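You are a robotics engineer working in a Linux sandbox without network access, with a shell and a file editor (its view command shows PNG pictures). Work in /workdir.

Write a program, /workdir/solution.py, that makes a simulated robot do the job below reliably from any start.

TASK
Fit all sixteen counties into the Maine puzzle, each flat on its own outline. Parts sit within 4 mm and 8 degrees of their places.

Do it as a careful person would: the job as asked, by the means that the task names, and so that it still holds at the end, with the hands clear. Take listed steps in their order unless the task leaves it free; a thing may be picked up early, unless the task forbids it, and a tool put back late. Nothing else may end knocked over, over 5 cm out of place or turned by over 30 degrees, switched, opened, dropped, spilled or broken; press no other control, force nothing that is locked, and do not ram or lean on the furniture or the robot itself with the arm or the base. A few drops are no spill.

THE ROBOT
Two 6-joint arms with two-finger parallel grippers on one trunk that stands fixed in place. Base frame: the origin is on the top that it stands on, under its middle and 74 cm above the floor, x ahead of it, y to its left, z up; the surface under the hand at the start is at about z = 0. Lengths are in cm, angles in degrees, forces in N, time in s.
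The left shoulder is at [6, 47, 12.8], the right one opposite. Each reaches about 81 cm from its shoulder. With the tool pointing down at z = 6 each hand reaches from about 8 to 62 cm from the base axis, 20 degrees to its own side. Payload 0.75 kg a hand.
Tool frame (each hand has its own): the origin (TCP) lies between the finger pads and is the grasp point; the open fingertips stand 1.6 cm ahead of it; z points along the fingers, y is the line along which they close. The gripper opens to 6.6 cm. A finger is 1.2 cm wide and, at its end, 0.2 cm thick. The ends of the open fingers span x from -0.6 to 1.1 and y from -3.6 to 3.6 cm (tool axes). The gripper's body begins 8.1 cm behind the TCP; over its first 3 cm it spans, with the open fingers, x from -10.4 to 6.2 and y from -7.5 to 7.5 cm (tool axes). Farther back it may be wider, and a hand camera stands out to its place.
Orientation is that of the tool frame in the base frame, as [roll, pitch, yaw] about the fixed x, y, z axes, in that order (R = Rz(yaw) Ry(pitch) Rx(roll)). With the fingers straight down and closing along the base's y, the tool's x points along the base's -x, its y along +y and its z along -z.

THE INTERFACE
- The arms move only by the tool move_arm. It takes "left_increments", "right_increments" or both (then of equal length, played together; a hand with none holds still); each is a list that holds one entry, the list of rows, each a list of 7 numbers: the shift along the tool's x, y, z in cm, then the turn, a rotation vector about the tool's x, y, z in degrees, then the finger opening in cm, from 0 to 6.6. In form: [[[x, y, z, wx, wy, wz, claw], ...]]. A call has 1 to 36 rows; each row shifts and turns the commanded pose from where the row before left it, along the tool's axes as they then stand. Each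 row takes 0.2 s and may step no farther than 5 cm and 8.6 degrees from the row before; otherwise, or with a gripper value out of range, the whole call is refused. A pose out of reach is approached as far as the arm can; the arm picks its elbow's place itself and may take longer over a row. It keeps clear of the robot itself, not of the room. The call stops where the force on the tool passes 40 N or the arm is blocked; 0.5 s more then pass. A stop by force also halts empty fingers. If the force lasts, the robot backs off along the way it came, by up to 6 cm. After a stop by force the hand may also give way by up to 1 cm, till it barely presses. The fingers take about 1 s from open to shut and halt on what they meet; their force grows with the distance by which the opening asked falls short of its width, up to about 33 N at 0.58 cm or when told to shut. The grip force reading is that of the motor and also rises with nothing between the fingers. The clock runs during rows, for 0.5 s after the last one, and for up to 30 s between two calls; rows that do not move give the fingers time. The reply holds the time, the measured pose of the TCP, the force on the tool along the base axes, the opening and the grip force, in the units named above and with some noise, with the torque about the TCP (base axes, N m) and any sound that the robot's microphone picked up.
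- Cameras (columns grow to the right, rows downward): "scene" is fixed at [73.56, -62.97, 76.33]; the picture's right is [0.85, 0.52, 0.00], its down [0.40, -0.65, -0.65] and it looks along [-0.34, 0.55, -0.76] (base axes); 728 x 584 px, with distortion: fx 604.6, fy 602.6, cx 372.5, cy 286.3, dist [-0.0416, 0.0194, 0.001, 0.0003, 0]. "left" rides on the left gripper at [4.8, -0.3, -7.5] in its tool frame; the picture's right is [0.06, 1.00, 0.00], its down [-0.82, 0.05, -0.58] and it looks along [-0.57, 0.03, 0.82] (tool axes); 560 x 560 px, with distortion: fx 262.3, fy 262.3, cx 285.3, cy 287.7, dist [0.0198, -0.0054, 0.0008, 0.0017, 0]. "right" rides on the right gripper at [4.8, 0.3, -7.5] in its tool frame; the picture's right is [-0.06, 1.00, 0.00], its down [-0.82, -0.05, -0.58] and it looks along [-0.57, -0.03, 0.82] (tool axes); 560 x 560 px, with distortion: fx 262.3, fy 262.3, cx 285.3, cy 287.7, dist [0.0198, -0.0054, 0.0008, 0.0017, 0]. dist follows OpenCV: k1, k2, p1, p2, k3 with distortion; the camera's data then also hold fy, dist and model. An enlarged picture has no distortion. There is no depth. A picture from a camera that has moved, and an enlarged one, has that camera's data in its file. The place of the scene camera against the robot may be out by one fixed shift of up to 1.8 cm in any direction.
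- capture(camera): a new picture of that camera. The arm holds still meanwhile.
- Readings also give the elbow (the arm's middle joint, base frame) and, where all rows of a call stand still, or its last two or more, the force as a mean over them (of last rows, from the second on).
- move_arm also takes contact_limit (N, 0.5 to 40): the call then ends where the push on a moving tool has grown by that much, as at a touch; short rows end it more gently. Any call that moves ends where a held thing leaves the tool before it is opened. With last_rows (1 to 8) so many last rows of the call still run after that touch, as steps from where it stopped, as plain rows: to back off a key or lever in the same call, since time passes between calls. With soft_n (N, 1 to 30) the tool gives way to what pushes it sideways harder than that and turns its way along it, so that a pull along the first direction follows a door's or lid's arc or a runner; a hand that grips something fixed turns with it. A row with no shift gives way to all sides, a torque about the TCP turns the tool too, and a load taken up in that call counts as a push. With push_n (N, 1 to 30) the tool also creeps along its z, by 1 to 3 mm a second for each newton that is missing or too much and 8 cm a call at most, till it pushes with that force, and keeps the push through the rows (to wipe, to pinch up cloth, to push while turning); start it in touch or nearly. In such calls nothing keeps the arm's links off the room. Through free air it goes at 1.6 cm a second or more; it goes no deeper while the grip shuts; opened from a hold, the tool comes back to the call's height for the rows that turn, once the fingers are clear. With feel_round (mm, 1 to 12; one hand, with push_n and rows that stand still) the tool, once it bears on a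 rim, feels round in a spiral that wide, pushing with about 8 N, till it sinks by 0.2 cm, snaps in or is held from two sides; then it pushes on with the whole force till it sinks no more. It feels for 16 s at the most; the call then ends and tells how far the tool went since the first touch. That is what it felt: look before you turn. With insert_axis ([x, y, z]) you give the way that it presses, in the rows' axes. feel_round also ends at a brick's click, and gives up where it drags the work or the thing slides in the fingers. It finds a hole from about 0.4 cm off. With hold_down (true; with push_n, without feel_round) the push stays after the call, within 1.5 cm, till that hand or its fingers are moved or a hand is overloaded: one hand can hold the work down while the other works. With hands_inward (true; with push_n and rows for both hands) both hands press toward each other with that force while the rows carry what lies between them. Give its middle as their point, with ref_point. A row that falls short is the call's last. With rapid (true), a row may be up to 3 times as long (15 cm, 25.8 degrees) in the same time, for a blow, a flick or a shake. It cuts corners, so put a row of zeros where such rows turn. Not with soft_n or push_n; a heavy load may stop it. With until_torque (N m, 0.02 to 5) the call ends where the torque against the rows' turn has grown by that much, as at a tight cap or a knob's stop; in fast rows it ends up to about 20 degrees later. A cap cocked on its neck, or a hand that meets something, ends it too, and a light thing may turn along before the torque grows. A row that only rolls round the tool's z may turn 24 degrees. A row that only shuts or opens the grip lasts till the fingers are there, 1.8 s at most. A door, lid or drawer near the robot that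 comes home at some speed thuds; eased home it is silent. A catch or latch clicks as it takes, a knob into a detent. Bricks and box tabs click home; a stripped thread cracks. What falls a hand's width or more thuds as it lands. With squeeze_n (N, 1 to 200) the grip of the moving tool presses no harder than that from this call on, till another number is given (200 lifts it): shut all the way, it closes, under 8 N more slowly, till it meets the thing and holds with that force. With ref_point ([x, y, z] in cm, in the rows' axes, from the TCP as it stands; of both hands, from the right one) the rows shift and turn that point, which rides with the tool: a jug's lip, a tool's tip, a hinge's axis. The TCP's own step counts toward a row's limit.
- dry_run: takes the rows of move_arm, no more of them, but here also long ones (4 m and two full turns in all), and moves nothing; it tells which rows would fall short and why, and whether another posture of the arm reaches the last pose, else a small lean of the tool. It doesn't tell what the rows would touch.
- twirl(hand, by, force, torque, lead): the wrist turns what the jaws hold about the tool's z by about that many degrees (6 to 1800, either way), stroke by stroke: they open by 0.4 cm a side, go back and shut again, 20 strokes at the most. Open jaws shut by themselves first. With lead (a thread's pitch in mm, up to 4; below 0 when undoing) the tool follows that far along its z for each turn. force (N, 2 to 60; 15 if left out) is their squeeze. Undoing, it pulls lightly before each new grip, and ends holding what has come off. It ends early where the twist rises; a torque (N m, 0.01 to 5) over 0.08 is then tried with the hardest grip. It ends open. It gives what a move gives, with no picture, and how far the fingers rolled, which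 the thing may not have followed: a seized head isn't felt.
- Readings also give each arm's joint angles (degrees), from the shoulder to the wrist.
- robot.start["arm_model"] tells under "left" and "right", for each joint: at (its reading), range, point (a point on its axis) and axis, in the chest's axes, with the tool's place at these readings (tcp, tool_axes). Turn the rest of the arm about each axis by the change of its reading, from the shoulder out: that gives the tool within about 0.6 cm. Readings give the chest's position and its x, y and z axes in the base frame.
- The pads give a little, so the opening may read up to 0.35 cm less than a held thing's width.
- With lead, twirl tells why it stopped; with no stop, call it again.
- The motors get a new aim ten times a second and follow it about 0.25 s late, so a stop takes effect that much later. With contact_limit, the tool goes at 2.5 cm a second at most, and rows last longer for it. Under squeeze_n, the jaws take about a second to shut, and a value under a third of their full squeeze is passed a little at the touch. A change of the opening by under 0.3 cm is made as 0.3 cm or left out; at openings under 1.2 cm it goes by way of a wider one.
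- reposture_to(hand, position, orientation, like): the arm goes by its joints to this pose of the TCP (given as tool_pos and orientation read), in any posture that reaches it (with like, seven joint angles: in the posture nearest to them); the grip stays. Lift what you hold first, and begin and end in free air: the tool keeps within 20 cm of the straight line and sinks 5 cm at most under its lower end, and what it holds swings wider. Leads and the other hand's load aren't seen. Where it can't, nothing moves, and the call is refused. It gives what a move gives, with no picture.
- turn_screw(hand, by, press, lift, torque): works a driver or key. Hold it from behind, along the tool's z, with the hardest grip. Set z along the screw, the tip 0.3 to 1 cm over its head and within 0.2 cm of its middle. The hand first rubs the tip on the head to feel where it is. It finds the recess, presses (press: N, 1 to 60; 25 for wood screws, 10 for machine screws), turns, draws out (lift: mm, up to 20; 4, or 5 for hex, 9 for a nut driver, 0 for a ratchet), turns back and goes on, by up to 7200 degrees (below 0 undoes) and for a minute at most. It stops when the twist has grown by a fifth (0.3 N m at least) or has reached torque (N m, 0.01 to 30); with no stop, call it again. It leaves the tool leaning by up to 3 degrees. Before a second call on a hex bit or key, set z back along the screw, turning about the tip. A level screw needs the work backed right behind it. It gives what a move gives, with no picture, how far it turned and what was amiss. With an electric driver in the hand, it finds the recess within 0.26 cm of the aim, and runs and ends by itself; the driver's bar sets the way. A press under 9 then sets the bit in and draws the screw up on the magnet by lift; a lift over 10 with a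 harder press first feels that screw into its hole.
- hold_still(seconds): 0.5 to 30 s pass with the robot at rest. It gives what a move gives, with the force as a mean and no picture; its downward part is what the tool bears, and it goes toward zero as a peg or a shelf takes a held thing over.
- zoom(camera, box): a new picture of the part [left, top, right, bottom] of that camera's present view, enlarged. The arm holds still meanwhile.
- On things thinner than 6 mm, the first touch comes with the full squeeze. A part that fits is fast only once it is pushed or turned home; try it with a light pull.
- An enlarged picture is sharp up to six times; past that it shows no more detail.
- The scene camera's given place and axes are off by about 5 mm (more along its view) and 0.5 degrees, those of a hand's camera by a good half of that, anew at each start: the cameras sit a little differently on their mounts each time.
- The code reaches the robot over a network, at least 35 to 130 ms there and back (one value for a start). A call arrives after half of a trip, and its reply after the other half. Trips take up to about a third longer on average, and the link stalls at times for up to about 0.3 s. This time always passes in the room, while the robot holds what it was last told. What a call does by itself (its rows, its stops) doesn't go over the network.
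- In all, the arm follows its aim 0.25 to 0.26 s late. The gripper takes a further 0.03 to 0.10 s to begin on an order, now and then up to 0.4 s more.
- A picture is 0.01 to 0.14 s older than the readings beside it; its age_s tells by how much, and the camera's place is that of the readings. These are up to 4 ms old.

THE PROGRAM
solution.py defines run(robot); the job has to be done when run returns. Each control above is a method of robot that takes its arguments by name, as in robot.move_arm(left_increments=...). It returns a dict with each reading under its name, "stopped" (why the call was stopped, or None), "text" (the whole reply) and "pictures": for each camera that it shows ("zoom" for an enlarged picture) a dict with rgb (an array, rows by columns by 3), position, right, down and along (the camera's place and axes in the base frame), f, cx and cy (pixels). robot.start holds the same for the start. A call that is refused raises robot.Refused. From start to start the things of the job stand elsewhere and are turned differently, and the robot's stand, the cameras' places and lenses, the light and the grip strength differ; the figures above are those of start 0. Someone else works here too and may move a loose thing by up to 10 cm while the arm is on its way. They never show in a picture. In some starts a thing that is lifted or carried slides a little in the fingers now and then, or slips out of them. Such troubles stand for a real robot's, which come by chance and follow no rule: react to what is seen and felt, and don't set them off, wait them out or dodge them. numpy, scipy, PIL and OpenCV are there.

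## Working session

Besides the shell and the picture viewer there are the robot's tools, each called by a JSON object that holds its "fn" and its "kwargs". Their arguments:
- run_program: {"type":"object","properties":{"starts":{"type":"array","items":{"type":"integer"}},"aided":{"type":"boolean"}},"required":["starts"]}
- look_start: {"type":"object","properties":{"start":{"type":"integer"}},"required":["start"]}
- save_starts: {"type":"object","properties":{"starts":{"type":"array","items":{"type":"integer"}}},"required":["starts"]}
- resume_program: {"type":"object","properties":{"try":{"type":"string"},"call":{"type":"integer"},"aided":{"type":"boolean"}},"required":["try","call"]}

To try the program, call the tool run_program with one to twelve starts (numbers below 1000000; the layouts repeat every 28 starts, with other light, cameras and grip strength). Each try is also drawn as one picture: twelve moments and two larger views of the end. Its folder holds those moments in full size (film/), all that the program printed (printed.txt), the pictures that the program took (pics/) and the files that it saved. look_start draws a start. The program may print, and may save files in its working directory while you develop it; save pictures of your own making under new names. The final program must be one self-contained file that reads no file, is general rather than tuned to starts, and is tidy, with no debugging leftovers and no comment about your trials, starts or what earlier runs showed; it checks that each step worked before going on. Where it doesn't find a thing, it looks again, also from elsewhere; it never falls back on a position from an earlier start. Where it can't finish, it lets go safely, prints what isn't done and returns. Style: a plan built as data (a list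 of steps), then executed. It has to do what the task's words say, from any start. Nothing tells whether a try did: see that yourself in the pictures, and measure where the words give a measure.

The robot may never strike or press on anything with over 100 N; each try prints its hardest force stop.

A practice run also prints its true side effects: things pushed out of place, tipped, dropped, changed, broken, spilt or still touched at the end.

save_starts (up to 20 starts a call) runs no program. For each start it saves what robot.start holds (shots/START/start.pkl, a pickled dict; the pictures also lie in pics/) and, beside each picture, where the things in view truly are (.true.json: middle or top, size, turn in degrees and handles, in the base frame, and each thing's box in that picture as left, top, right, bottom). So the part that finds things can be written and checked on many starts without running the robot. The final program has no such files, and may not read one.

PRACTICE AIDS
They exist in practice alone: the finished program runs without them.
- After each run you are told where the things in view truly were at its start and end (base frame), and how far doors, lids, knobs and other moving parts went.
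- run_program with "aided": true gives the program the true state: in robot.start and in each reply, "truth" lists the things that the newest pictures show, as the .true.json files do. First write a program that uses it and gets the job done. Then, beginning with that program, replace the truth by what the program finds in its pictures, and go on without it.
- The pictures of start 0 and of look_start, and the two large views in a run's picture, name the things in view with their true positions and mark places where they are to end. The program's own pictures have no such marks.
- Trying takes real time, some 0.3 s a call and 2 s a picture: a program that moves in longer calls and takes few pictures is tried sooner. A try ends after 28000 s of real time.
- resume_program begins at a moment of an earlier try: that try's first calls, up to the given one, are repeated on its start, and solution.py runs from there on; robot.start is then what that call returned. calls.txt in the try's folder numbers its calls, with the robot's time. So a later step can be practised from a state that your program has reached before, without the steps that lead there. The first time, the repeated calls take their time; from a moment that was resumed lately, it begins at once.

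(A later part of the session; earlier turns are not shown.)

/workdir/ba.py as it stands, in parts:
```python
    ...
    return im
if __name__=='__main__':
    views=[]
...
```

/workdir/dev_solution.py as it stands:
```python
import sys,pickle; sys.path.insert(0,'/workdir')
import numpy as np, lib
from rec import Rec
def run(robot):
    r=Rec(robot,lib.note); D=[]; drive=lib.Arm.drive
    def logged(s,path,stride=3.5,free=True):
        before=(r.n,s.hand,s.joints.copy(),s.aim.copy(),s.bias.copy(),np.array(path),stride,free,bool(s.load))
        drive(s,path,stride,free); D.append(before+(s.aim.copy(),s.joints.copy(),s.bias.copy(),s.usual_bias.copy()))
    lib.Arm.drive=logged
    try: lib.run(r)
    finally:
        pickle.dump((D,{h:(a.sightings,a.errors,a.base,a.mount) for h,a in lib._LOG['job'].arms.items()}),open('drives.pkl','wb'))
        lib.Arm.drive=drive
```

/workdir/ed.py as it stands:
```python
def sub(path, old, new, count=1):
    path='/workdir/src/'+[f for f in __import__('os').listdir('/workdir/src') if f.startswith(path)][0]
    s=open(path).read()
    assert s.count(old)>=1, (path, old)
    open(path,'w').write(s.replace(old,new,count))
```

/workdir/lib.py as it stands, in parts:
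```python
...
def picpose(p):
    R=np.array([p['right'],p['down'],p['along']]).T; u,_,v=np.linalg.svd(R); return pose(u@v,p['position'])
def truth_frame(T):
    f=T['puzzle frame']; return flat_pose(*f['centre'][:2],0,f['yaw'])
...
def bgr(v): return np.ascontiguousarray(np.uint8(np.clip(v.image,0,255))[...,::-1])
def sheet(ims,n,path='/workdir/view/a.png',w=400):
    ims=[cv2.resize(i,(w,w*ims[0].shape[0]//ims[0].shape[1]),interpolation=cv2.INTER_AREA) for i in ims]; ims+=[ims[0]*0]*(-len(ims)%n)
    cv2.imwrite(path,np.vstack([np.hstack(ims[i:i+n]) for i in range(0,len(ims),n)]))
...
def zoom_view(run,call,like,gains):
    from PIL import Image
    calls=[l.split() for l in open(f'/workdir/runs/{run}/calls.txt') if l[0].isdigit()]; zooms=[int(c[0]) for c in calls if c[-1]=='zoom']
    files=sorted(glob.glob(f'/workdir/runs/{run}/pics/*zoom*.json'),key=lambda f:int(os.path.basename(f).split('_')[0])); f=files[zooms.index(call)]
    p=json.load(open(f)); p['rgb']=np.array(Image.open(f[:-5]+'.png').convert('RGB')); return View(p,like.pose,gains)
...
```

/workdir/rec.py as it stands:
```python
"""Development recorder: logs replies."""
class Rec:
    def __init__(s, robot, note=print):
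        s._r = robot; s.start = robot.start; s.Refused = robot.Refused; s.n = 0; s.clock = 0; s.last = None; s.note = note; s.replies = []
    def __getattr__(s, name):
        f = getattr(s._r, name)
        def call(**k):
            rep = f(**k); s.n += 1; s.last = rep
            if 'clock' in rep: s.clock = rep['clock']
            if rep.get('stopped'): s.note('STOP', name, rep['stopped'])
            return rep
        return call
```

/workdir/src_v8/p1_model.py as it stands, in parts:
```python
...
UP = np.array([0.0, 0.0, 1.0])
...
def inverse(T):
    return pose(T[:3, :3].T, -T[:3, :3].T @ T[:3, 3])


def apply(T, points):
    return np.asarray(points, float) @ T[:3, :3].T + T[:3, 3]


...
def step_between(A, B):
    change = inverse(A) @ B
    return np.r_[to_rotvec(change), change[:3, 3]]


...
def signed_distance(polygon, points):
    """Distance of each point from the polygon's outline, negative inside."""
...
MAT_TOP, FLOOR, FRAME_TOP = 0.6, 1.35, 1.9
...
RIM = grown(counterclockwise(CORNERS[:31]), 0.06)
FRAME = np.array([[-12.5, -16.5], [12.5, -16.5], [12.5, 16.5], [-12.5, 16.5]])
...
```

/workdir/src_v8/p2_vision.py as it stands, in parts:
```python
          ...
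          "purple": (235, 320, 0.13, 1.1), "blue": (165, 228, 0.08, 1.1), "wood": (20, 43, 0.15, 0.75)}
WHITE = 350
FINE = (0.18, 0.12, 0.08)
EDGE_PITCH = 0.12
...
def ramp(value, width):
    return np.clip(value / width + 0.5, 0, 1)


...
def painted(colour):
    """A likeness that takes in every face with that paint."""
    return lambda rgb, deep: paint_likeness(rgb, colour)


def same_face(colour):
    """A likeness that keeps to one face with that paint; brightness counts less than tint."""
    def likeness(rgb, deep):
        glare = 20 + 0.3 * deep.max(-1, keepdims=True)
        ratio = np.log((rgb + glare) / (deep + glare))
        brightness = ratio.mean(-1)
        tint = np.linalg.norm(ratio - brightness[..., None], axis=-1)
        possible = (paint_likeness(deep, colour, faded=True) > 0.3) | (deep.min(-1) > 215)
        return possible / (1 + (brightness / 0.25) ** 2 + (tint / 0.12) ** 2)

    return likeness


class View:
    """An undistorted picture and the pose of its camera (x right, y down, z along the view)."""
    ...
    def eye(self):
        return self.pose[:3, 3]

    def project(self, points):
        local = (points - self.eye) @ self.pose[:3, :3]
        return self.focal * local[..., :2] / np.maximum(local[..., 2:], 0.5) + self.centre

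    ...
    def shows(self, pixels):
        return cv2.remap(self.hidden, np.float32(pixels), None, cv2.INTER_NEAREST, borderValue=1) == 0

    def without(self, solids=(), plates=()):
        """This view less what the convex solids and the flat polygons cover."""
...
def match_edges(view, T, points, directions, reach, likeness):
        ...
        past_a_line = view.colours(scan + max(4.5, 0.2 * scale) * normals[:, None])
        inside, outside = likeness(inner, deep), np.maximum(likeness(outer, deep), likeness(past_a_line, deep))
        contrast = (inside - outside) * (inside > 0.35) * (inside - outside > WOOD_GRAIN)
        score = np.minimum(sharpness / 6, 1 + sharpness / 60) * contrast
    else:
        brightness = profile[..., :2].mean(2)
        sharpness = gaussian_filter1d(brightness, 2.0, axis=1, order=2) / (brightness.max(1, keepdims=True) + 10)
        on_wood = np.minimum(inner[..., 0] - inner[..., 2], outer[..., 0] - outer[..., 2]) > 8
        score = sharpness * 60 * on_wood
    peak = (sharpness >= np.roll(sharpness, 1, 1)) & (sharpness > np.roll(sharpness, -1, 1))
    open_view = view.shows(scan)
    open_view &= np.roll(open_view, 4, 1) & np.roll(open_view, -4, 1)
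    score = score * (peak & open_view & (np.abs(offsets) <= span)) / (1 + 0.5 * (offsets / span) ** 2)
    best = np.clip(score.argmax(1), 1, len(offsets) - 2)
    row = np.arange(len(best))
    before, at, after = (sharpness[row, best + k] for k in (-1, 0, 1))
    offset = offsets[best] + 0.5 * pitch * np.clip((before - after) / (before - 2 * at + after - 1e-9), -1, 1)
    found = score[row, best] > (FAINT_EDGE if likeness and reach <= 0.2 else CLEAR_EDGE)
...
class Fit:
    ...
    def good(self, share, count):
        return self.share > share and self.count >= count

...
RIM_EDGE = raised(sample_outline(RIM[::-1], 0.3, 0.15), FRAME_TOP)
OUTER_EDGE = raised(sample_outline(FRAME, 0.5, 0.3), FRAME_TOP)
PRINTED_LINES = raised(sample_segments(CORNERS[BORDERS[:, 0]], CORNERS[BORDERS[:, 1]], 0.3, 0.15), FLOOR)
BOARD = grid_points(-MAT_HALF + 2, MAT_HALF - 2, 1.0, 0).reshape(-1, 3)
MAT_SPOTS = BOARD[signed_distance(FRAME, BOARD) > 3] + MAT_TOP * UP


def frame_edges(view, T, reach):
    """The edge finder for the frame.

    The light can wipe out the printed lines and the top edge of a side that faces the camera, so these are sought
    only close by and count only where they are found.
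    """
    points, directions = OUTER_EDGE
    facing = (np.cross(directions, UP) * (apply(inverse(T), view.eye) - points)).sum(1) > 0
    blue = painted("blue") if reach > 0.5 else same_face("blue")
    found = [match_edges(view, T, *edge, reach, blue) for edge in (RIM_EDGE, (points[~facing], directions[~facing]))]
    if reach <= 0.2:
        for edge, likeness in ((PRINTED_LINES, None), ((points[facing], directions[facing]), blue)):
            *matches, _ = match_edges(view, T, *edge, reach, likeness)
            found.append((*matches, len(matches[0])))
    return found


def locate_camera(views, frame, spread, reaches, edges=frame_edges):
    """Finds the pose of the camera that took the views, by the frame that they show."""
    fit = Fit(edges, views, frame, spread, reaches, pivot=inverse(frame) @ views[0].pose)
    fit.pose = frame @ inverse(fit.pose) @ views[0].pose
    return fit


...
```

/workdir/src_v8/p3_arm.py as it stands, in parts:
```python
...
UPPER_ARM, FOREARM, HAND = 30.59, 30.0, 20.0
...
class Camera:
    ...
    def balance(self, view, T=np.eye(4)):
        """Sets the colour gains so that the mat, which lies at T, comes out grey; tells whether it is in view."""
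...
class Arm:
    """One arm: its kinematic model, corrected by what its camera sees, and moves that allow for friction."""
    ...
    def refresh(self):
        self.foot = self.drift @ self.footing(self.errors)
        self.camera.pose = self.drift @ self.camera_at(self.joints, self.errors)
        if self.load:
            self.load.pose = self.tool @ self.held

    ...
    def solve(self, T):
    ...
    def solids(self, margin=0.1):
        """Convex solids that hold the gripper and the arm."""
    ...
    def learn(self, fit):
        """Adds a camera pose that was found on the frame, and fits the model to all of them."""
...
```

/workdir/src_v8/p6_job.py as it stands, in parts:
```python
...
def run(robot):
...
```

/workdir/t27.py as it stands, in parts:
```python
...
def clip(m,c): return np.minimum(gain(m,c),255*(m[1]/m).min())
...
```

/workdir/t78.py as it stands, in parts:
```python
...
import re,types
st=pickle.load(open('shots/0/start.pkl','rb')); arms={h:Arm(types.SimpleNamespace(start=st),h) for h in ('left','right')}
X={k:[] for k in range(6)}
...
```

View /workdir/view/a.png

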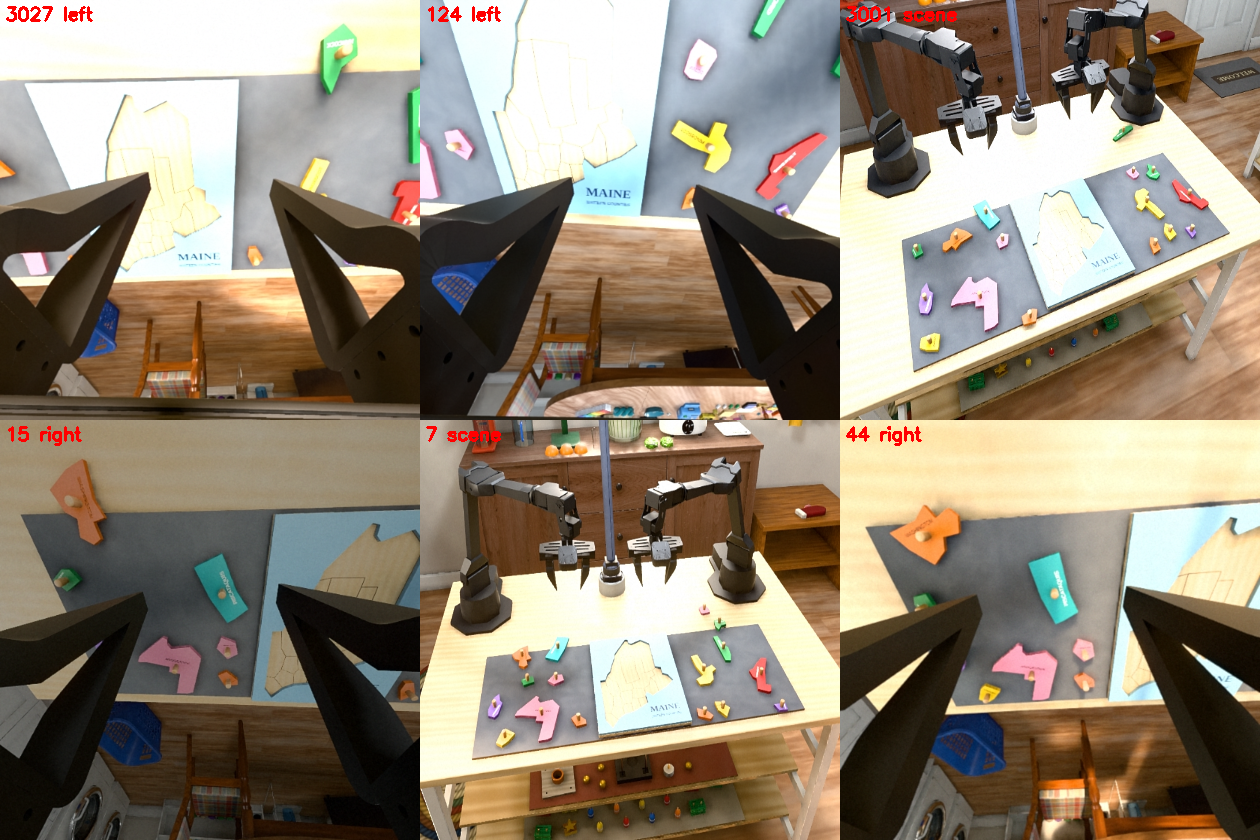

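```bash
cd /workdir && cp dev_solution.py solution.py && df -h . | tail -1 && du -sh runs
```

```text
/dev/vda        252G   19G   63G  23% /
16G	runs
```

{"fn": "run_program", "kwargs": {"starts": [3027,124,3001]}}

```text
start 3027: the program ran to its end; ended at 970 s after 731 calls; force stops 0; side effects: none; picture: runs/041_start3027/film.png
truly, at the start (base frame, cm): puzzle frame middle [44.5, 2.0, 1.3], turned 90.0 degrees; aroostook piece middle [52.8, -27.0, 1.9], turned 76.0 degrees; somerset piece middle [48.2, 44.0, 1.9], turned -93.0 degrees; piscataquis piece middle [14.6, -23.0, 1.3], turned -50.0 degrees; penobscot piece middle [43.6, 26.7, 1.9], turned 77.0 degrees; washington piece middle [37.8, -23.0, 1.9], turned -176.0 degrees; oxford piece middle [34.0, 40.0, 1.9], turned 116.0 degrees; franklin piece middle [47.1, -38.0, 1.9], turned 64.0 degrees; hancock piece middle [26.3, 26.2, 1.7], turned -84.0 degrees; kennebec piece middle [57.6, -34.9, 1.9], turned 55.0 degrees; waldo piece middle [16.5, 30.6, 1.3], turned -62.0 degrees; cumberland piece middle [48.1, -15.8, 1.9], turned 92.0 degrees; york piece middle [60.8, 30.5, 1.9], turned -128.0 degrees; androscoggin piece middle [57.5, -15.8, 1.9], turned -77.0 degrees; lincoln piece middle [57.0, 19.3, 1.9], turned 110.0 degrees; sagadahoc piece middle [38.0, -39.5, 1.9], turned 99.0 degrees
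truly, at the end (base frame, cm): puzzle frame middle [44.5, 2.0, 1.3], turned 90.0 degrees; aroostook piece middle [35.9, 2.5, 2.6], turned 90.0 degrees; somerset piece middle [41.8, -2.7, 2.6], turned 90.0 degrees; piscataquis piece middle [40.7, 0.7, 2.6], turned 90.0 degrees; penobscot piece middle [42.5, 4.2, 2.6], turned 90.0 degrees; washington piece middle [45.9, 9.5, 2.6], turned 90.0 degrees; oxford piece middle [49.5, -7.0, 2.6], turned 90.0 degrees; franklin piece middle [45.9, -5.0, 2.6], turned 90.0 degrees; hancock piece middle [48.0, 5.9, 2.6], turned 91.0 degrees; kennebec piece middle [50.4, -1.4, 2.6], turned 90.0 degrees; waldo piece middle [49.5, 2.1, 2.6], turned 90.0 degrees; cumberland piece middle [55.1, -4.8, 2.6], turned 90.0 degrees; york piece middle [57.2, -6.5, 2.6], turned 90.0 degrees; androscoggin piece middle [51.8, -4.2, 2.6], turned 90.0 degrees; lincoln piece middle [53.4, 0.7, 2.6], turned 90.0 degrees; sagadahoc piece middle [54.5, -1.8, 2.6], turned 90.0 degrees
fit Cumberland: Cumberland is gone
All sixteen counties are in place.

start 124: the program ran to its end; ended at 742 s after 623 calls; force stops 0; side effects: none; picture: runs/041_start124/film.png
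truly, at the start (base frame, cm): puzzle frame middle [34.5, 2.0, 1.3], turned 90.0 degrees; aroostook piece middle [42.8, -27.0, 1.9], turned 76.0 degrees; somerset piece middle [38.4, 39.3, 1.9], turned 62.0 degrees; piscataquis piece middle [29.2, -21.6, 1.9], turned 21.0 degrees; penobscot piece middle [35.7, 23.5, 1.9], turned 157.0 degrees; washington piece middle [14.3, -20.8, 1.6], turned -141.0 degrees; oxford piece middle [17.4, 27.1, 1.9], turned -111.0 degrees; franklin piece middle [30.1, -35.8, 1.9], turned 15.0 degrees; hancock piece middle [23.4, 39.2, 1.9], turned 147.0 degrees; kennebec piece middle [50.1, -38.8, 1.9], turned -95.0 degrees; waldo piece middle [25.9, 19.8, 1.9], turned -14.0 degrees; cumberland piece middle [39.5, -15.3, 1.9], turned -106.0 degrees; york piece middle [49.7, 30.3, 1.9], turned -145.0 degrees; androscoggin piece middle [36.0, -38.0, 1.9], turned -167.0 degrees; lincoln piece middle [46.5, 24.1, 1.9], turned 83.0 degrees; sagadahoc piece middle [23.7, -38.2, 1.9], turned -171.0 degrees
truly, at the end (base frame, cm): puzzle frame middle [34.5, 2.0, 1.3], turned 90.0 degrees; aroostook piece middle [25.9, 2.4, 2.6], turned 90.0 degrees; somerset piece middle [31.8, -2.7, 2.6], turned 90.0 degrees; piscataquis piece middle [30.6, 0.7, 2.6], turned 90.0 degrees; penobscot piece middle [32.6, 4.2, 2.6], turned 90.0 degrees; washington piece middle [35.8, 9.4, 2.6], turned 90.0 degrees; oxford piece middle [39.5, -7.1, 2.6], turned 90.0 degrees; franklin piece middle [35.9, -5.0, 2.6], turned 90.0 degrees; hancock piece middle [38.1, 5.7, 2.6], turned 90.0 degrees; kennebec piece middle [40.3, -1.5, 2.6], turned 90.0 degrees; waldo piece middle [39.5, 2.0, 2.6], turned 91.0 degrees; cumberland piece middle [45.0, -4.9, 2.6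], turned 90.0 degrees; york piece middle [47.2, -6.6, 2.6], turned 90.0 degrees; androscoggin piece middle [41.7, -4.3, 2.6], turned 91.0 degrees; lincoln piece middle [43.4, 0.6, 2.6], turned 89.0 degrees; sagadahoc piece middle [44.4, -2.0, 2.6], turned 90.0 degrees
All sixteen counties are in place.

start 3001: the program ran to its end; ended at 1056 s after 823 calls; force stops 0; side effects: none; picture: runs/041_start3001/film.png
truly, at the start (base frame, cm): puzzle frame middle [49.4, -2.3, 1.3], turned 91.0 degrees; aroostook piece middle [58.3, -31.1, 1.9], turned 77.0 degrees; somerset piece middle [50.1, 38.9, 1.9], turned 101.0 degrees; piscataquis piece middle [34.5, -22.5, 1.9], turned 103.0 degrees; penobscot piece middle [49.0, 24.9, 1.9], turned -75.0 degrees; washington piece middle [39.2, -32.6, 1.9], turned -169.0 degrees; oxford piece middle [17.1, 33.7, 1.3], turned -161.0 degrees; franklin piece middle [52.9, -42.2, 1.9], turned 65.0 degrees; hancock piece middle [38.2, 33.0, 1.9], turned 90.0 degrees; kennebec piece middle [63.3, -42.6, 1.9], turned -15.0 degrees; waldo piece middle [36.6, 27.0, 1.9], turned 17.0 degrees; cumberland piece middle [44.6, -20.1, 1.9], turned -149.0 degrees; york piece middle [59.6, 26.0, 1.9], turned 54.0 degrees; androscoggin piece middle [66.3, -19.0, 1.9], turned -180.0 degrees; lincoln piece middle [61.3, 19.6, 1.9], turned 76.0 degrees; sagadahoc piece middle [39.1, -43.4, 1.9], turned 96.0 degrees
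truly, at the end (base frame, cm): puzzle frame middle [49.4, -2.2, 1.3], turned 91.0 degrees; aroostook piece middle [40.8, -1.9, 2.6], turned 92.0 degrees; somerset piece middle [46.9, -7.0, 2.6], turned 90.0 degrees; piscataquis piece middle [45.6, -3.7, 2.6], turned 91.0 degrees; penobscot piece middle [47.4, -0.1, 2.6], turned 91.0 degrees; washington piece middle [50.6, 5.3, 2.6], turned 91.0 degrees; oxford piece middle [54.6, -11.2, 2.6], turned 91.0 degrees; franklin piece middle [51.0, -9.2, 2.6], turned 91.0 degrees; hancock piece middle [52.9, 1.7, 2.6], turned 91.0 degrees; kennebec piece middle [55.4, -5.6, 2.6], turned 91.0 degrees; waldo piece middle [54.4, -2.1, 2.6], turned 92.0 degrees; cumberland piece middle [60.2, -8.9, 2.6], turned 91.0 degrees; york piece middle [62.4, -10.5, 2.6], turned 91.0 degrees; androscoggin piece middle [56.9, -8.4, 2.6], turned 91.0 degrees; lincoln piece middle [58.4, -3.4, 2.6], turned 91.0 degrees; sagadahoc piece middle [59.4, -5.7, 2.6], turned 91.0 degrees
All sixteen counties are in place.
```

```bash
cd /workdir && cat > t83.py <<'EOF'
"""Replay the calibration tour of a recorded run. usage: t83.py RUN HAND [draw]"""
from lib import *
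from PIL import Image
import sys
def load(f):
    p=json.load(open(f)); p['rgb']=np.array(Image.open(f[:-5]+'.png').convert('RGB')); return p
def replay(run,hand,draw=False,frame=None):
    files=sorted(glob.glob(f'/workdir/runs/{run}/pics/*zoom*.json'),key=lambda f:int(os.path.basename(f).split('_')[0]))[:70]
    class R: pass
    r=R(); r.start=pickle.load(open('shots/0/start.pkl','rb'))
    arm=Arm(r,hand)
    n=int(run.split('start')[1]); T=json.load(open(f'shots/{n%28}/pics/000_scene.true.json'))
    if isinstance(T,list): T={t['name']:t for t in T}
    F=truth_frame(T); arm.base=inverse(F)
    pics=[p for p in map(load,files) if p['rgb'].shape[0]==p['rgb'].shape[1]]
    f0=json.load(open(f'runs/{run}/pics/000_{hand}.json'))
    pics=pics[:9] if hand=='right' else pics[9:18]
    ims=[];out=[]
    for k,p in enumerate(pics):
        arm.joints=arm.solve(picpose(p)@inverse(arm.mount)); arm.refresh()
        view=View(p,arm.camera.pose,arm.camera.gains).without(arm.solids()[:2])
        if k==0: arm.camera.balance(view); continue
        reaches = (3, 2.2, 1.5, 1, 0.6, 0.35, 0.2, 0.12, 0.1)[0 if len(arm.sightings) < 3 else 2:]
        fit = locate_camera([view], np.eye(4), [4] * 3 + [2] * 3, reaches)
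        out.append((round(fit.share,2),fit.count))
        if draw: print(k,round(fit.share,2),fit.count,step_between(view.pose,fit.pose))
        if fit.good(0.8,150): arm.learn(fit)
        if draw:
            view.pose=fit.pose; im=np.uint8(bgr(view)*.85)
            for e in (RIM_EDGE,OUTER_EDGE,PRINTED_LINES):
                for a in view.project(e[0]): cv2.circle(im,tuple(np.int32(np.clip(a,-99,999)*16)),14,(0,0,255),-1,cv2.LINE_AA,4)
            for pts,px,nr,n in frame_edges(view,np.eye(4),0.1):
                for a in px: cv2.circle(im,tuple(np.int32(a*16)),24,(255,0,0),-1,cv2.LINE_AA,4)
            ims.append(im)
    if draw: print(arm.camera.gains,arm.errors); sheet(ims,3,w=440)
    return out,arm.errors
if __name__=='__main__': replay(sys.argv[1],sys.argv[2],True)
EOF
python t83.py 037_start1040 right; python t83.py 037_start1040 left
```

```text
Traceback (most recent call last):
  File "/workdir/t83.py", line 37, in <module>
    if __name__=='__main__': replay(sys.argv[1],sys.argv[2],True)
                             ~~~~~~^^^^^^^^^^^^^^^^^^^^^^^^^^^^^^
  File "/workdir/t83.py", line 14, in replay
    F=truth_frame(T); arm.base=inverse(F)
  File "/workdir/lib.py", line 7, in truth_frame
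    f=T['puzzle frame']; return flat_pose(*f['centre'][:2],0,f['yaw'])
      ~^^^^^^^^^^^^^^^^
KeyError: 'puzzle frame'
Traceback (most recent call last):
  File "/workdir/t83.py", line 37, in <module>
    if __name__=='__main__': replay(sys.argv[1],sys.argv[2],True)
                             ~~~~~~^^^^^^^^^^^^^^^^^^^^^^^^^^^^^^
  File "/workdir/t83.py", line 14, in replay
    F=truth_frame(T); arm.base=inverse(F)
  File "/workdir/lib.py", line 7, in truth_frame
    f=T['puzzle frame']; return flat_pose(*f['centre'][:2],0,f['yaw'])
      ~^^^^^^^^^^^^^^^^
KeyError: 'puzzle frame'
```

View /workdir/view/a.png

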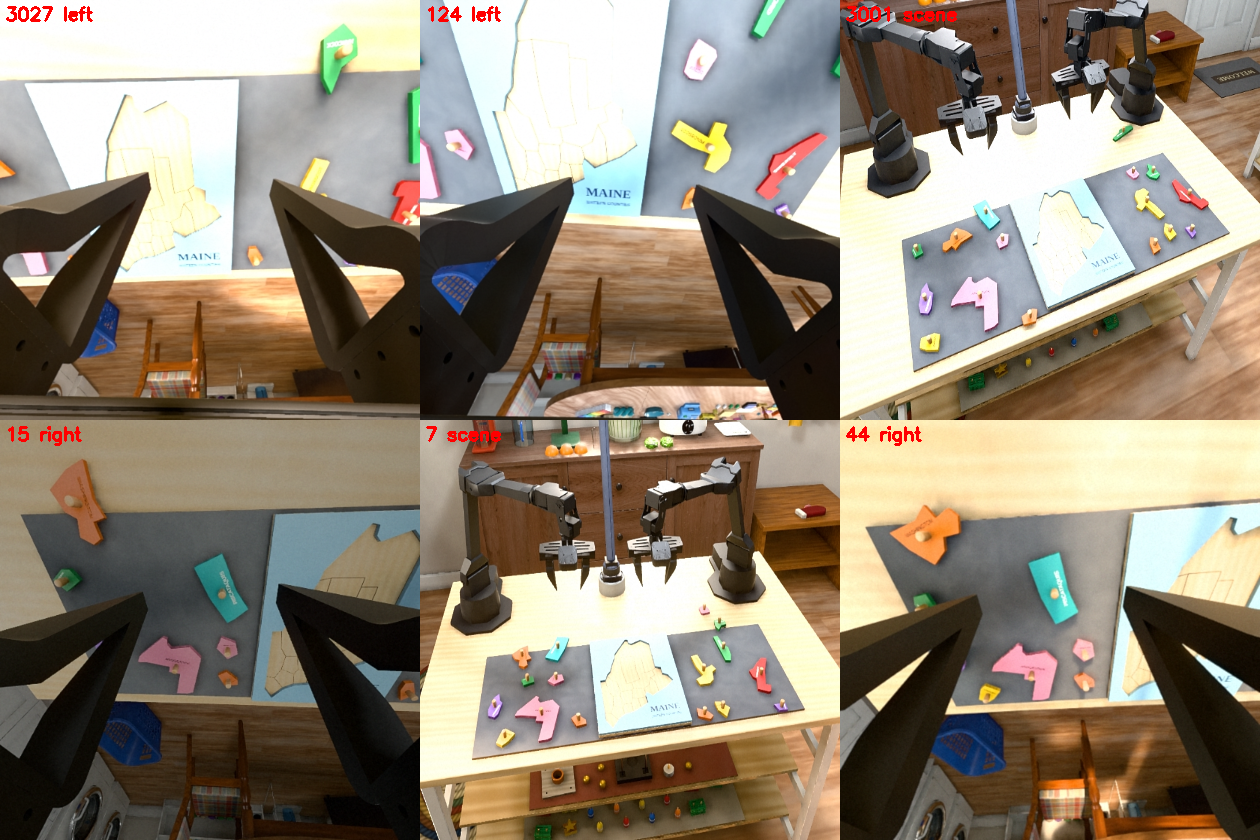

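```bash
cd /workdir && sed -i "s|    if isinstance(T,list): T={t\['name'\]:t for t in T}|    T={t['name']:t for t in T['things']} if isinstance(T['things'],list) else T['things']|" t83.py && python t83.py 037_start1040 right; python t83.py 037_start1040 left
```

```text
1 0.98 596 [-4.136  0.413 -0.244  1.064  0.183  0.229]
2 1.0 626 [-0.07  -0.064  0.168 -0.342 -0.037 -0.094]
3 1.0 397 [0.152 0.104 0.009 0.141 0.02  0.004]
4 1.0 466 [-0.213 -0.2   -0.14   0.012 -0.104 -0.033]
5 1.0 604 [ 0.08   0.075  0.038  0.041  0.11  -0.01 ]
6 1.0 434 [ 0.151  0.148 -0.03  -0.006  0.004 -0.001]
7 1.0 330 [ 0.034 -0.039  0.    -0.061  0.061  0.012]
8 1.0 440 [-0.097  0.037  0.1    0.021 -0.168  0.015]
[1.094 1.    1.003] [-0.085  0.07  -0.201 -0.067 -4.091 -0.587 -0.051  0.19  -0.005 -1.493 -0.001  0.164 -0.059 -0.063 -0.041 -0.056  0.057  0.119]
1 0.11 39 [ 1.985  0.09  -0.134  0.164 -0.912 -0.926]
2 0.24 79 [-4.49  -3.022 -0.387  0.363 -1.001 -2.37 ]
3 0.37 82 [-1.483  0.248  1.296  0.159  0.509  0.894]
4 0.38 91 [-0.224  0.01   0.045  1.38  -0.715  1.17 ]
5 0.16 27 [ 2.354  2.237 -1.219  0.316 -1.709 -0.499]
6 0.78 259 [ 2.987  0.934  1.697 -0.374  0.819 -1.468]
7 0.17 28 [ 0.284  1.974 -0.977  0.701 -1.677  0.634]
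8 0.29 56 [-1.204 -2.415 -2.877  0.085  1.569 -0.309]
[1.098 1.    1.023] [0. 0. 0. 0. 0. 0. 0. 0. 0. 0. 0. 0. 0. 0. 0. 0. 0. 0.]
```

View /workdir/view/a.png

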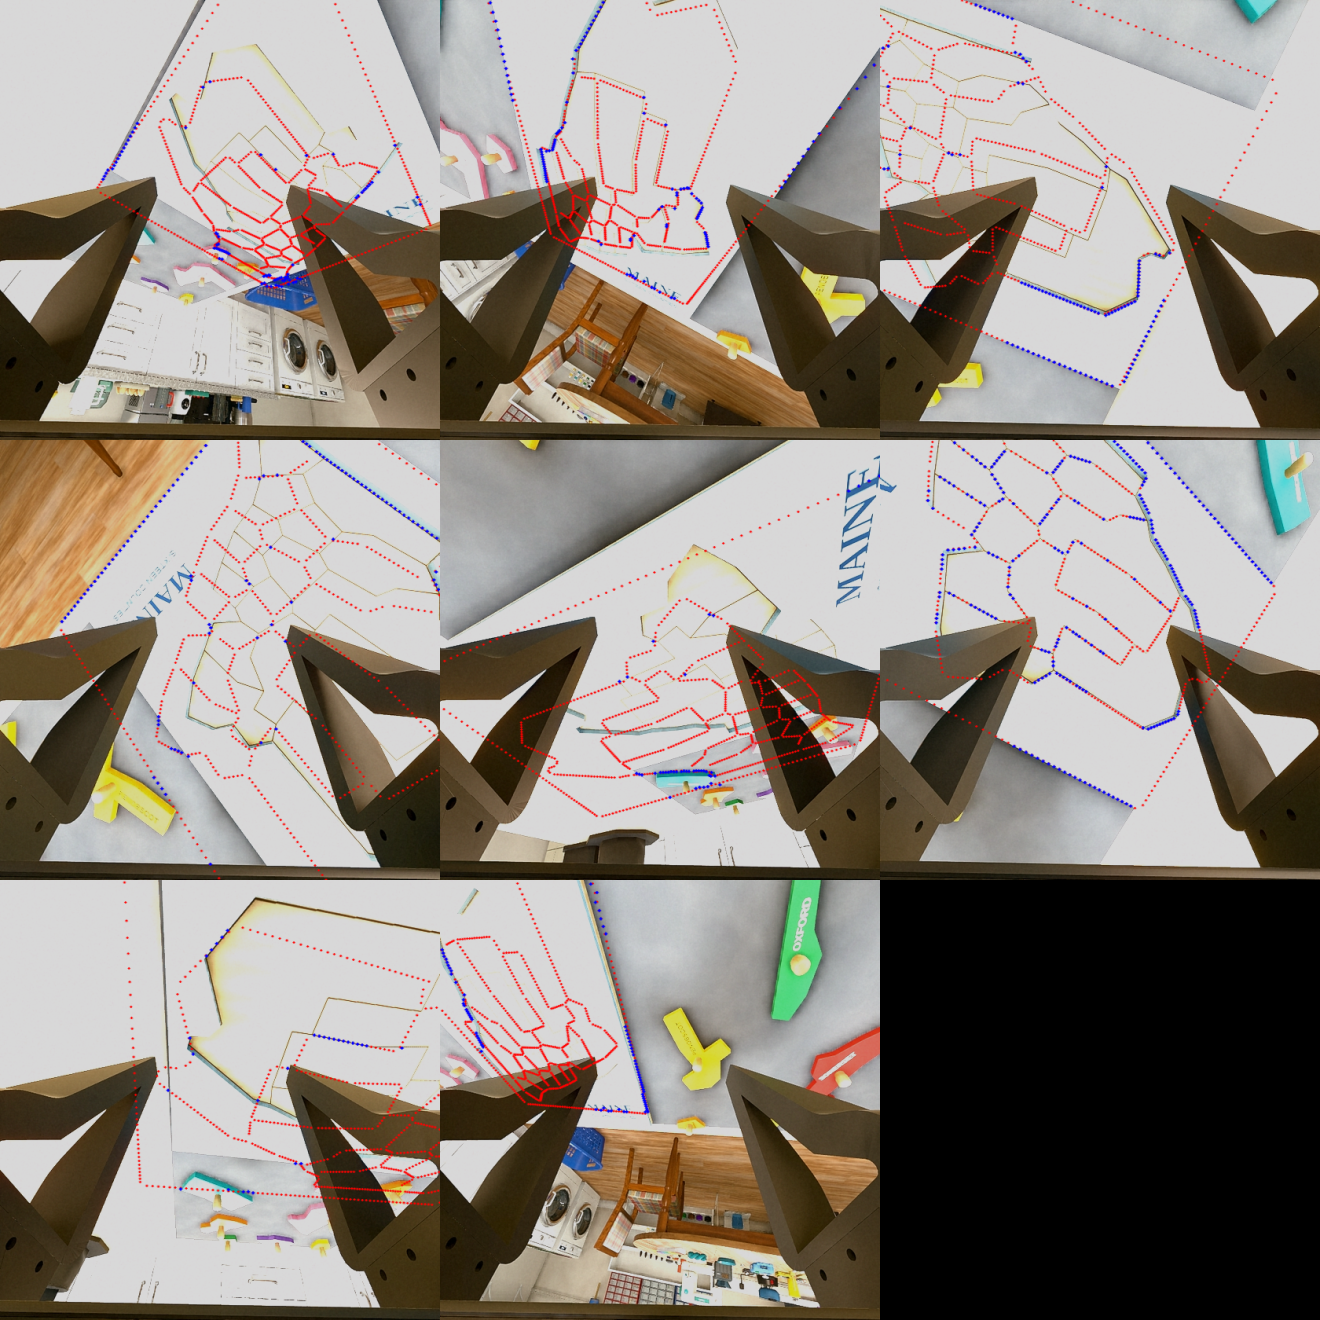

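```bash
cd /workdir && PYTHONPATH=. python - <<'EOF'
from ed import sub
sub('p2','''WHITE = 350
''','''WHITE, BLEACHED = 350, 240
''')
sub('p2','''def same_face(colour):''','''def bleached(rgb, deep=None):
    """A likeness that takes in what too much light has turned white."""
    return ramp(rgb.min(-1) - BLEACHED, 10)


def same_face(colour):''')
sub('p2','''        score = sharpness * 60 * on_wood
''','''        score = sharpness * 60 * np.maximum(on_wood, bleached(inner) * bleached(outer))
''')
sub('p2','''MAT_SPOTS = BOARD[signed_distance(FRAME, BOARD) > 3] + MAT_TOP * UP
''','''MAT_SPOTS = BOARD[signed_distance(FRAME, BOARD) > 3] + MAT_TOP * UP
BLUE_SPOTS = BOARD[(signed_distance(FRAME, BOARD) < -1) & (signed_distance(RIM, BOARD) > 1)] + FRAME_TOP * UP
''')
sub('p2','''def frame_edges(view, T, reach):''','''def frame_likeness(view, T):
    """The likeness that takes in the frame at T: blue, unless most of it is bleached."""
    pixels = view.project(apply(T, BLUE_SPOTS))[None]
    colours = view.colours(pixels)[view.shows(pixels)]
    return bleached if bleached(colours).sum() > 0.6 * len(colours) else painted("blue")


def frame_edges(view, T, reach):''')
sub('p2','''blue = painted("blue") if reach''','''blue = frame_likeness(view, T) if reach''')
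EOF
python t83.py 037_start1040 left
```

```text
1 0.86 431 [-0.592 -4.396 -0.818  0.768  0.253 -0.82 ]
2 0.84 381 [ 0.134  0.004 -0.377  0.224  0.135 -0.122]
3 0.93 470 [-0.385 -0.652 -0.243  0.005 -0.234 -0.095]
4 0.44 177 [-3.163  4.408  0.356 -1.359 -0.833  0.297]
5 0.81 294 [-0.003  0.054  0.075  0.093  0.134 -0.158]
6 0.86 438 [ 0.036 -0.284  0.115  0.04   0.04   0.009]
7 0.76 183 [ 0.291 -0.364 -0.006  0.047  0.086 -0.095]
8 0.58 135 [ 0.802 -1.081  0.055  0.162  0.008  0.767]
[1.098 1.    1.023] [-1.486  0.371 -0.319  4.791 -0.399 -5.44  -0.304 -0.081  0.093 -0.296  0.415  0.237  0.203 -0.139 -0.068  0.203  0.243 -0.43 ]
```

View /workdir/view/a.png

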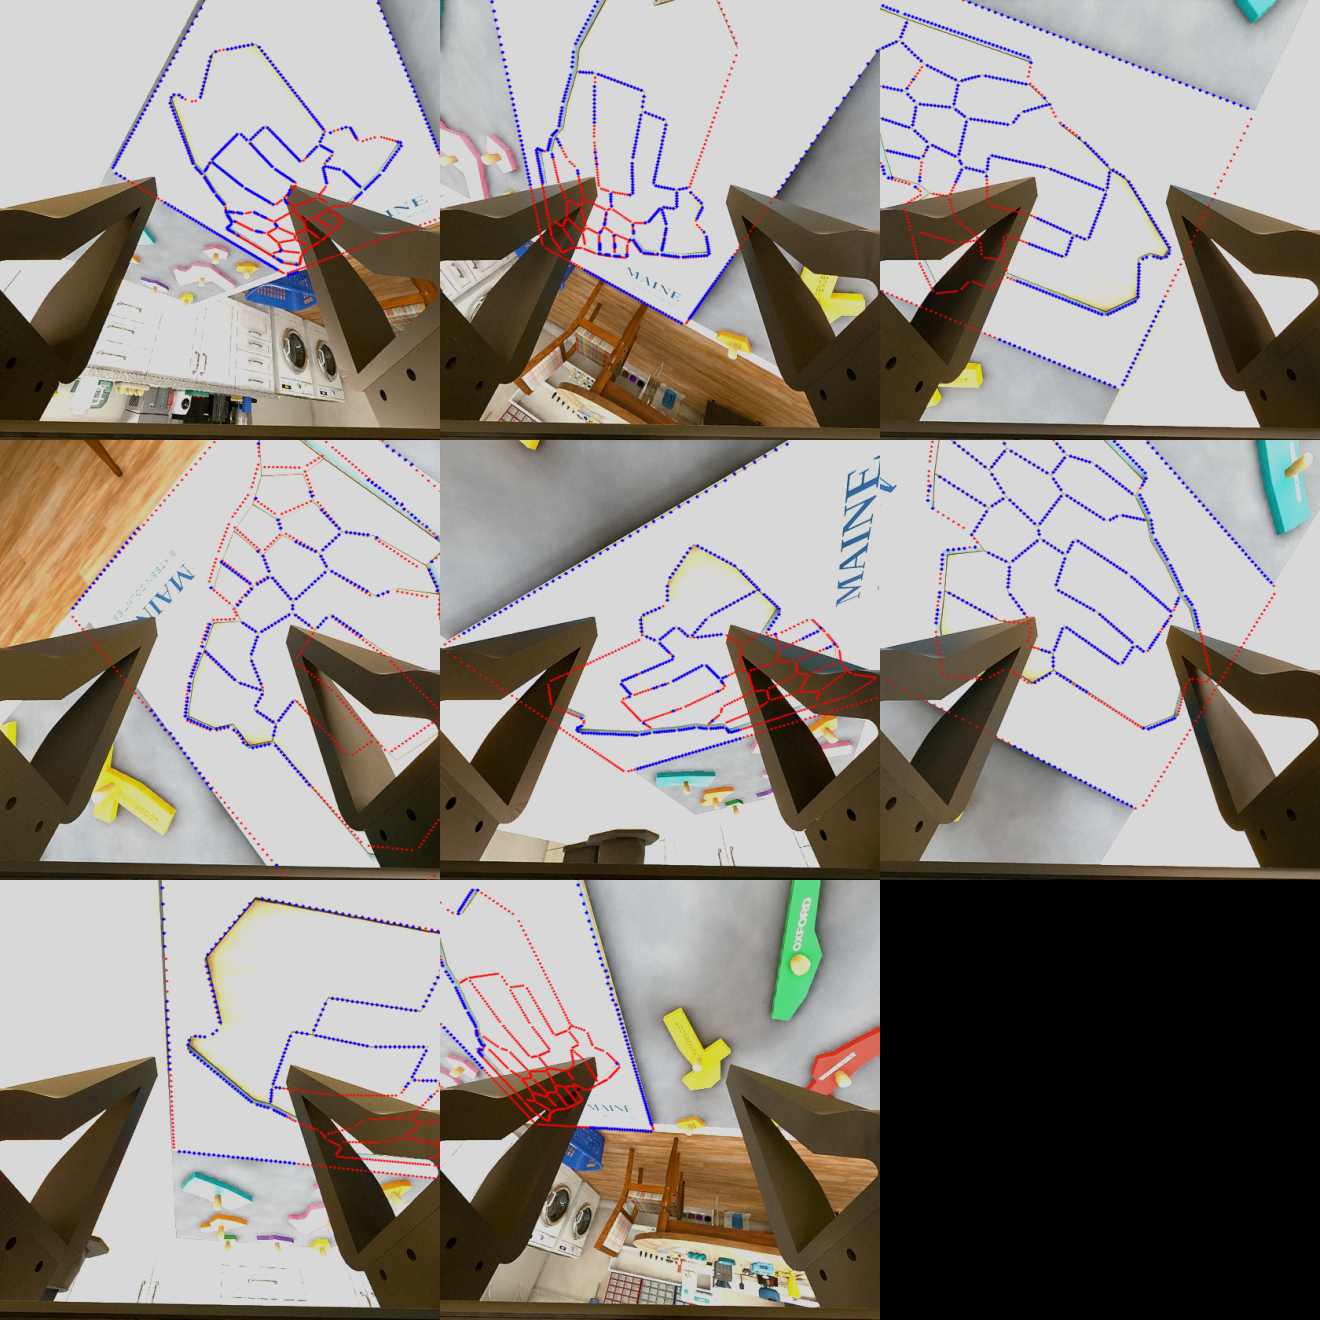

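```bash
cd /workdir && grep -n -B3 -A8 "0 if len(arm.sightings) < 3" src/p6*.py && PYTHONPATH=. python - <<'EOF'
from ed import sub
sub('p6','''            reaches = (3, 2.2, 1.5, 1, 0.6, 0.35, 0.2, 0.12, 0.1)[0 if len(arm.sightings) < 3 else 2:]
            fit = locate_camera([view], self.frame, [4] * 3 + [2] * 3, reaches)
''','''            reaches = (3, 2.2, 1.5, 1, 0.6, 0.35, 0.2, 0.12, 0.1)
            fits = [locate_camera([view], self.frame, [4] * 3 + [2] * 3, reaches[first:]) for first in (0, 2, 5)]
            fit = max(fits, key=lambda fit: fit.count)
''')
s=open('t83.py').read()
s=s.replace('''[0 if len(arm.sightings) < 3 else 2:]
        fit = locate_camera([view], np.eye(4), [4] * 3 + [2] * 3, reaches)''','''
        fit = max((locate_camera([view], np.eye(4), [4] * 3 + [2] * 3, reaches[k0:]) for k0 in (0,2,5)),key=lambda f:f.count)''')
open('t83.py','w').write(s)
EOF
python t83.py 037_start1040 left; cat > t84.py <<'EOF'
from t83 import *
for run in sorted(glob.glob('runs/037*')+glob.glob('runs/041*')):
    run=run[5:]
    for hand in ('right','left'):
        try: out,e=replay(run,hand); print(run,hand,[o[0] for o in out],e[12:].round(2))
        except Exception as x: print(run,hand,'ERR',x)
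EOF
time python t84.py
```

```text
57-            view = self.view_from(arm, *viewpoint)
58-            if view is None or not self.track_frame():
59-                continue
60:            reaches = (3, 2.2, 1.5, 1, 0.6, 0.35, 0.2, 0.12, 0.1)[0 if len(arm.sightings) < 3 else 2:]
61-            fit = locate_camera([view], self.frame, [4] * 3 + [2] * 3, reaches)
62-            note('calib', hand, fit.count, round(fit.share, 2), step_between(view.pose, fit.pose))  #D
63-            if fit.good(0.8, 150):
64-                arm.learn(fit)
65-        return len(arm.sightings) >= 5
66-
67-    def survey(self):
68-        return self.find([piece for piece in self.pieces.values() if not piece.found])
1 0.86 431 [-0.592 -4.396 -0.818  0.768  0.253 -0.82 ]
2 0.84 381 [ 0.134  0.004 -0.377  0.224  0.135 -0.122]
3 0.93 470 [-0.385 -0.652 -0.243  0.005 -0.234 -0.095]
4 0.79 386 [-0.126 -0.255 -0.519 -0.046  0.082 -0.005]
5 0.81 295 [-0.002  0.054  0.075  0.093  0.134 -0.158]
6 0.86 438 [ 0.036 -0.284  0.114  0.039  0.04   0.009]
7 0.76 183 [ 0.291 -0.365 -0.006  0.047  0.086 -0.095]
8 0.59 136 [ 0.801 -1.079  0.053  0.161  0.006  0.767]
[1.098 1.    1.023] [-1.486  0.369 -0.32   4.791 -0.398 -5.44  -0.303 -0.08   0.093 -0.296  0.415  0.237  0.203 -0.139 -0.068  0.202  0.243 -0.43 ]
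037_start1036 right [1.0, 1.0, 1.0, 1.0, 0.99, 0.99, 1.0, 1.0] [-0.05  0.08  0.05 -0.05  0.01 -0.48]
037_start1036 left [1.0, 1.0, 1.0, 0.99, 1.0, 1.0, 0.98, 1.0] [ 0.27 -0.12 -0.03 -0.14  0.19 -0.02]
037_start1037 right [0.92, 0.89, 0.98, 0.97, 0.99, 0.95, 0.98, 0.98] [-0.07  0.1   0.02  0.15 -0.07  0.4 ]
037_start1037 left [1.0, 1.0, 0.99, 0.98, 1.0, 0.93, 0.86, 0.99] [ 0.08 -0.08 -0.06  0.13  0.28 -0.96]
037_start1038 right [1.0, 0.99, 1.0, 1.0, 1.0, 1.0, 1.0, 1.0] [-0.47 -0.43 -0.38  0.38  1.62 -3.36]
037_start1038 left [1.0, 1.0, 1.0, 0.99, 1.0, 1.0, 1.0, 1.0] [-0.17  0.09  0.04  0.07  0.13 -0.89]
037_start1039 right [1.0, 1.0, 1.0, 1.0, 1.0, 1.0, 0.99, 1.0] [-0.17  0.09  0.09 -0.17 -0.15  0.55]
037_start1039 left [1.0, 0.98, 1.0, 1.0, 1.0, 1.0, 0.97, 1.0] [-0.26 -0.05 -0.01  0.1  -0.02 -0.19]
037_start1040 right [0.98, 1.0, 1.0, 1.0, 1.0, 1.0, 1.0, 1.0] [-0.06 -0.06 -0.04 -0.06  0.06  0.12]
037_start1040 left [0.86, 0.84, 0.93, 0.79, 0.81, 0.86, 0.76, 0.59] [ 0.2  -0.14 -0.07  0.2   0.24 -0.43]
037_start1041 right [1.0, 0.98, 1.0, 1.0, 0.99, 1.0, 0.98, 1.0] [ 0.21 -0.03 -0.07  0.31  0.   -0.16]
037_start1041 left [1.0, 0.95, 1.0, 1.0, 1.0, 1.0, 1.0, 1.0] [-0.02  0.08  0.12 -0.32  0.04  0.26]
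037_start1042 right [0.99, 1.0, 1.0, 1.0, 1.0, 1.0, 1.0, 1.0] [-0.18  0.09  0.02  0.25  0.2  -0.03]
037_start1042 left [0.99, 1.0, 1.0, 0.98, 1.0, 1.0, 1.0, 1.0] [ 0.1  -0.04 -0.01 -0.06  0.41 -0.61]
037_start1043 right [1.0, 1.0, 1.0, 1.0, 1.0, 1.0, 0.98, 1.0] [-0.42  0.03  0.02  0.03  0.06  0.13]
037_start1043 left [1.0, 1.0, 1.0, 1.0, 1.0, 1.0, 0.96, 1.0] [-0.14  0.1   0.13 -0.29  0.1  -0.05]
037_start1044 right [0.97, 1.0, 1.0, 1.0, 1.0, 1.0, 0.98, 0.96] [ 0.2  -0.05 -0.01  0.05  0.13  0.19]
037_start1044 left [0.98, 1.0, 1.0, 1.0, 1.0, 1.0, 1.0, 0.94] [-0.11 -0.23 -0.1  -0.16 -0.13  0.27]
037_start1045 right [1.0, 1.0, 1.0, 1.0, 0.99, 0.99, 1.0, 1.0] [-0.05  0.18  0.09  0.24 -0.13  0.05]
037_start1045 left [1.0, 1.0, 1.0, 1.0, 0.94, 1.0, 1.0, 1.0] [ 0.13 -0.07 -0.01 -0.03 -0.13 -0.47]
037_start1046 right [0.99, 0.99, 1.0, 1.0, 0.98, 0.99, 0.99, 1.0] [-0.84  0.15  0.14  0.04  0.84 -2.81]
037_start1046 left [1.0, 1.0, 1.0, 1.0, 1.0, 1.0, 1.0, 1.0] [-0.    0.13  0.04  0.44  0.3   0.16]
037_start1047 right [1.0, 1.0, 1.0, 1.0, 0.97, 1.0, 1.0, 1.0] [ 0.08 -0.37 -0.18 -0.26  0.01  0.2 ]
037_start1047 left [0.99, 1.0, 1.0, 1.0, 1.0, 1.0, 1.0, 0.99] [-0.1  -0.09 -0.07 -0.06  0.19  0.46]
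041_start124 right [0.98, 0.92, 1.0, 1.0, 1.0, 1.0, 0.98, 1.0] [-0.13  0.04 -0.02  0.27  0.25 -0.07]
041_start124 left [1.0, 0.92, 1.0, 1.0, 1.0, 1.0, 1.0, 0.99] [-0.19 -0.01 -0.04  0.01 -0.2  -0.77]
041_start3001 right [1.0, 1.0, 1.0, 1.0, 1.0, 1.0, 0.98, 1.0] [-0.13 -0.12 -0.02 -0.33 -0.14  0.36]
041_start3001 left [1.0, 0.96, 1.0, 1.0, 1.0, 0.99, 0.97, 1.0] [-0.04 -0.08 -0.07  0.12  0.11  0.11]
041_start3027 right [1.0, 0.95, 1.0, 1.0, 0.97, 1.0, 1.0, 1.0] [-0.03  0.08  0.01  0.2  -0.04 -0.6 ]
041_start3027 left [1.0, 1.0, 1.0, 0.99, 1.0, 1.0, 0.97, 0.99] [-0.28 -0.11 -0.06  0.2   0.1  -0.79]
real	1m22.303s
user	1m20.528s
sys	0m1.144s
```

```bash
cd /workdir && PYTHONPATH=. python -c "
from ed import sub
sub('p6','if fit.good(0.8, 150):','if fit.good(0.75, 150):')" && cp dev_solution.py solution.py
```

```text
(no output)
```

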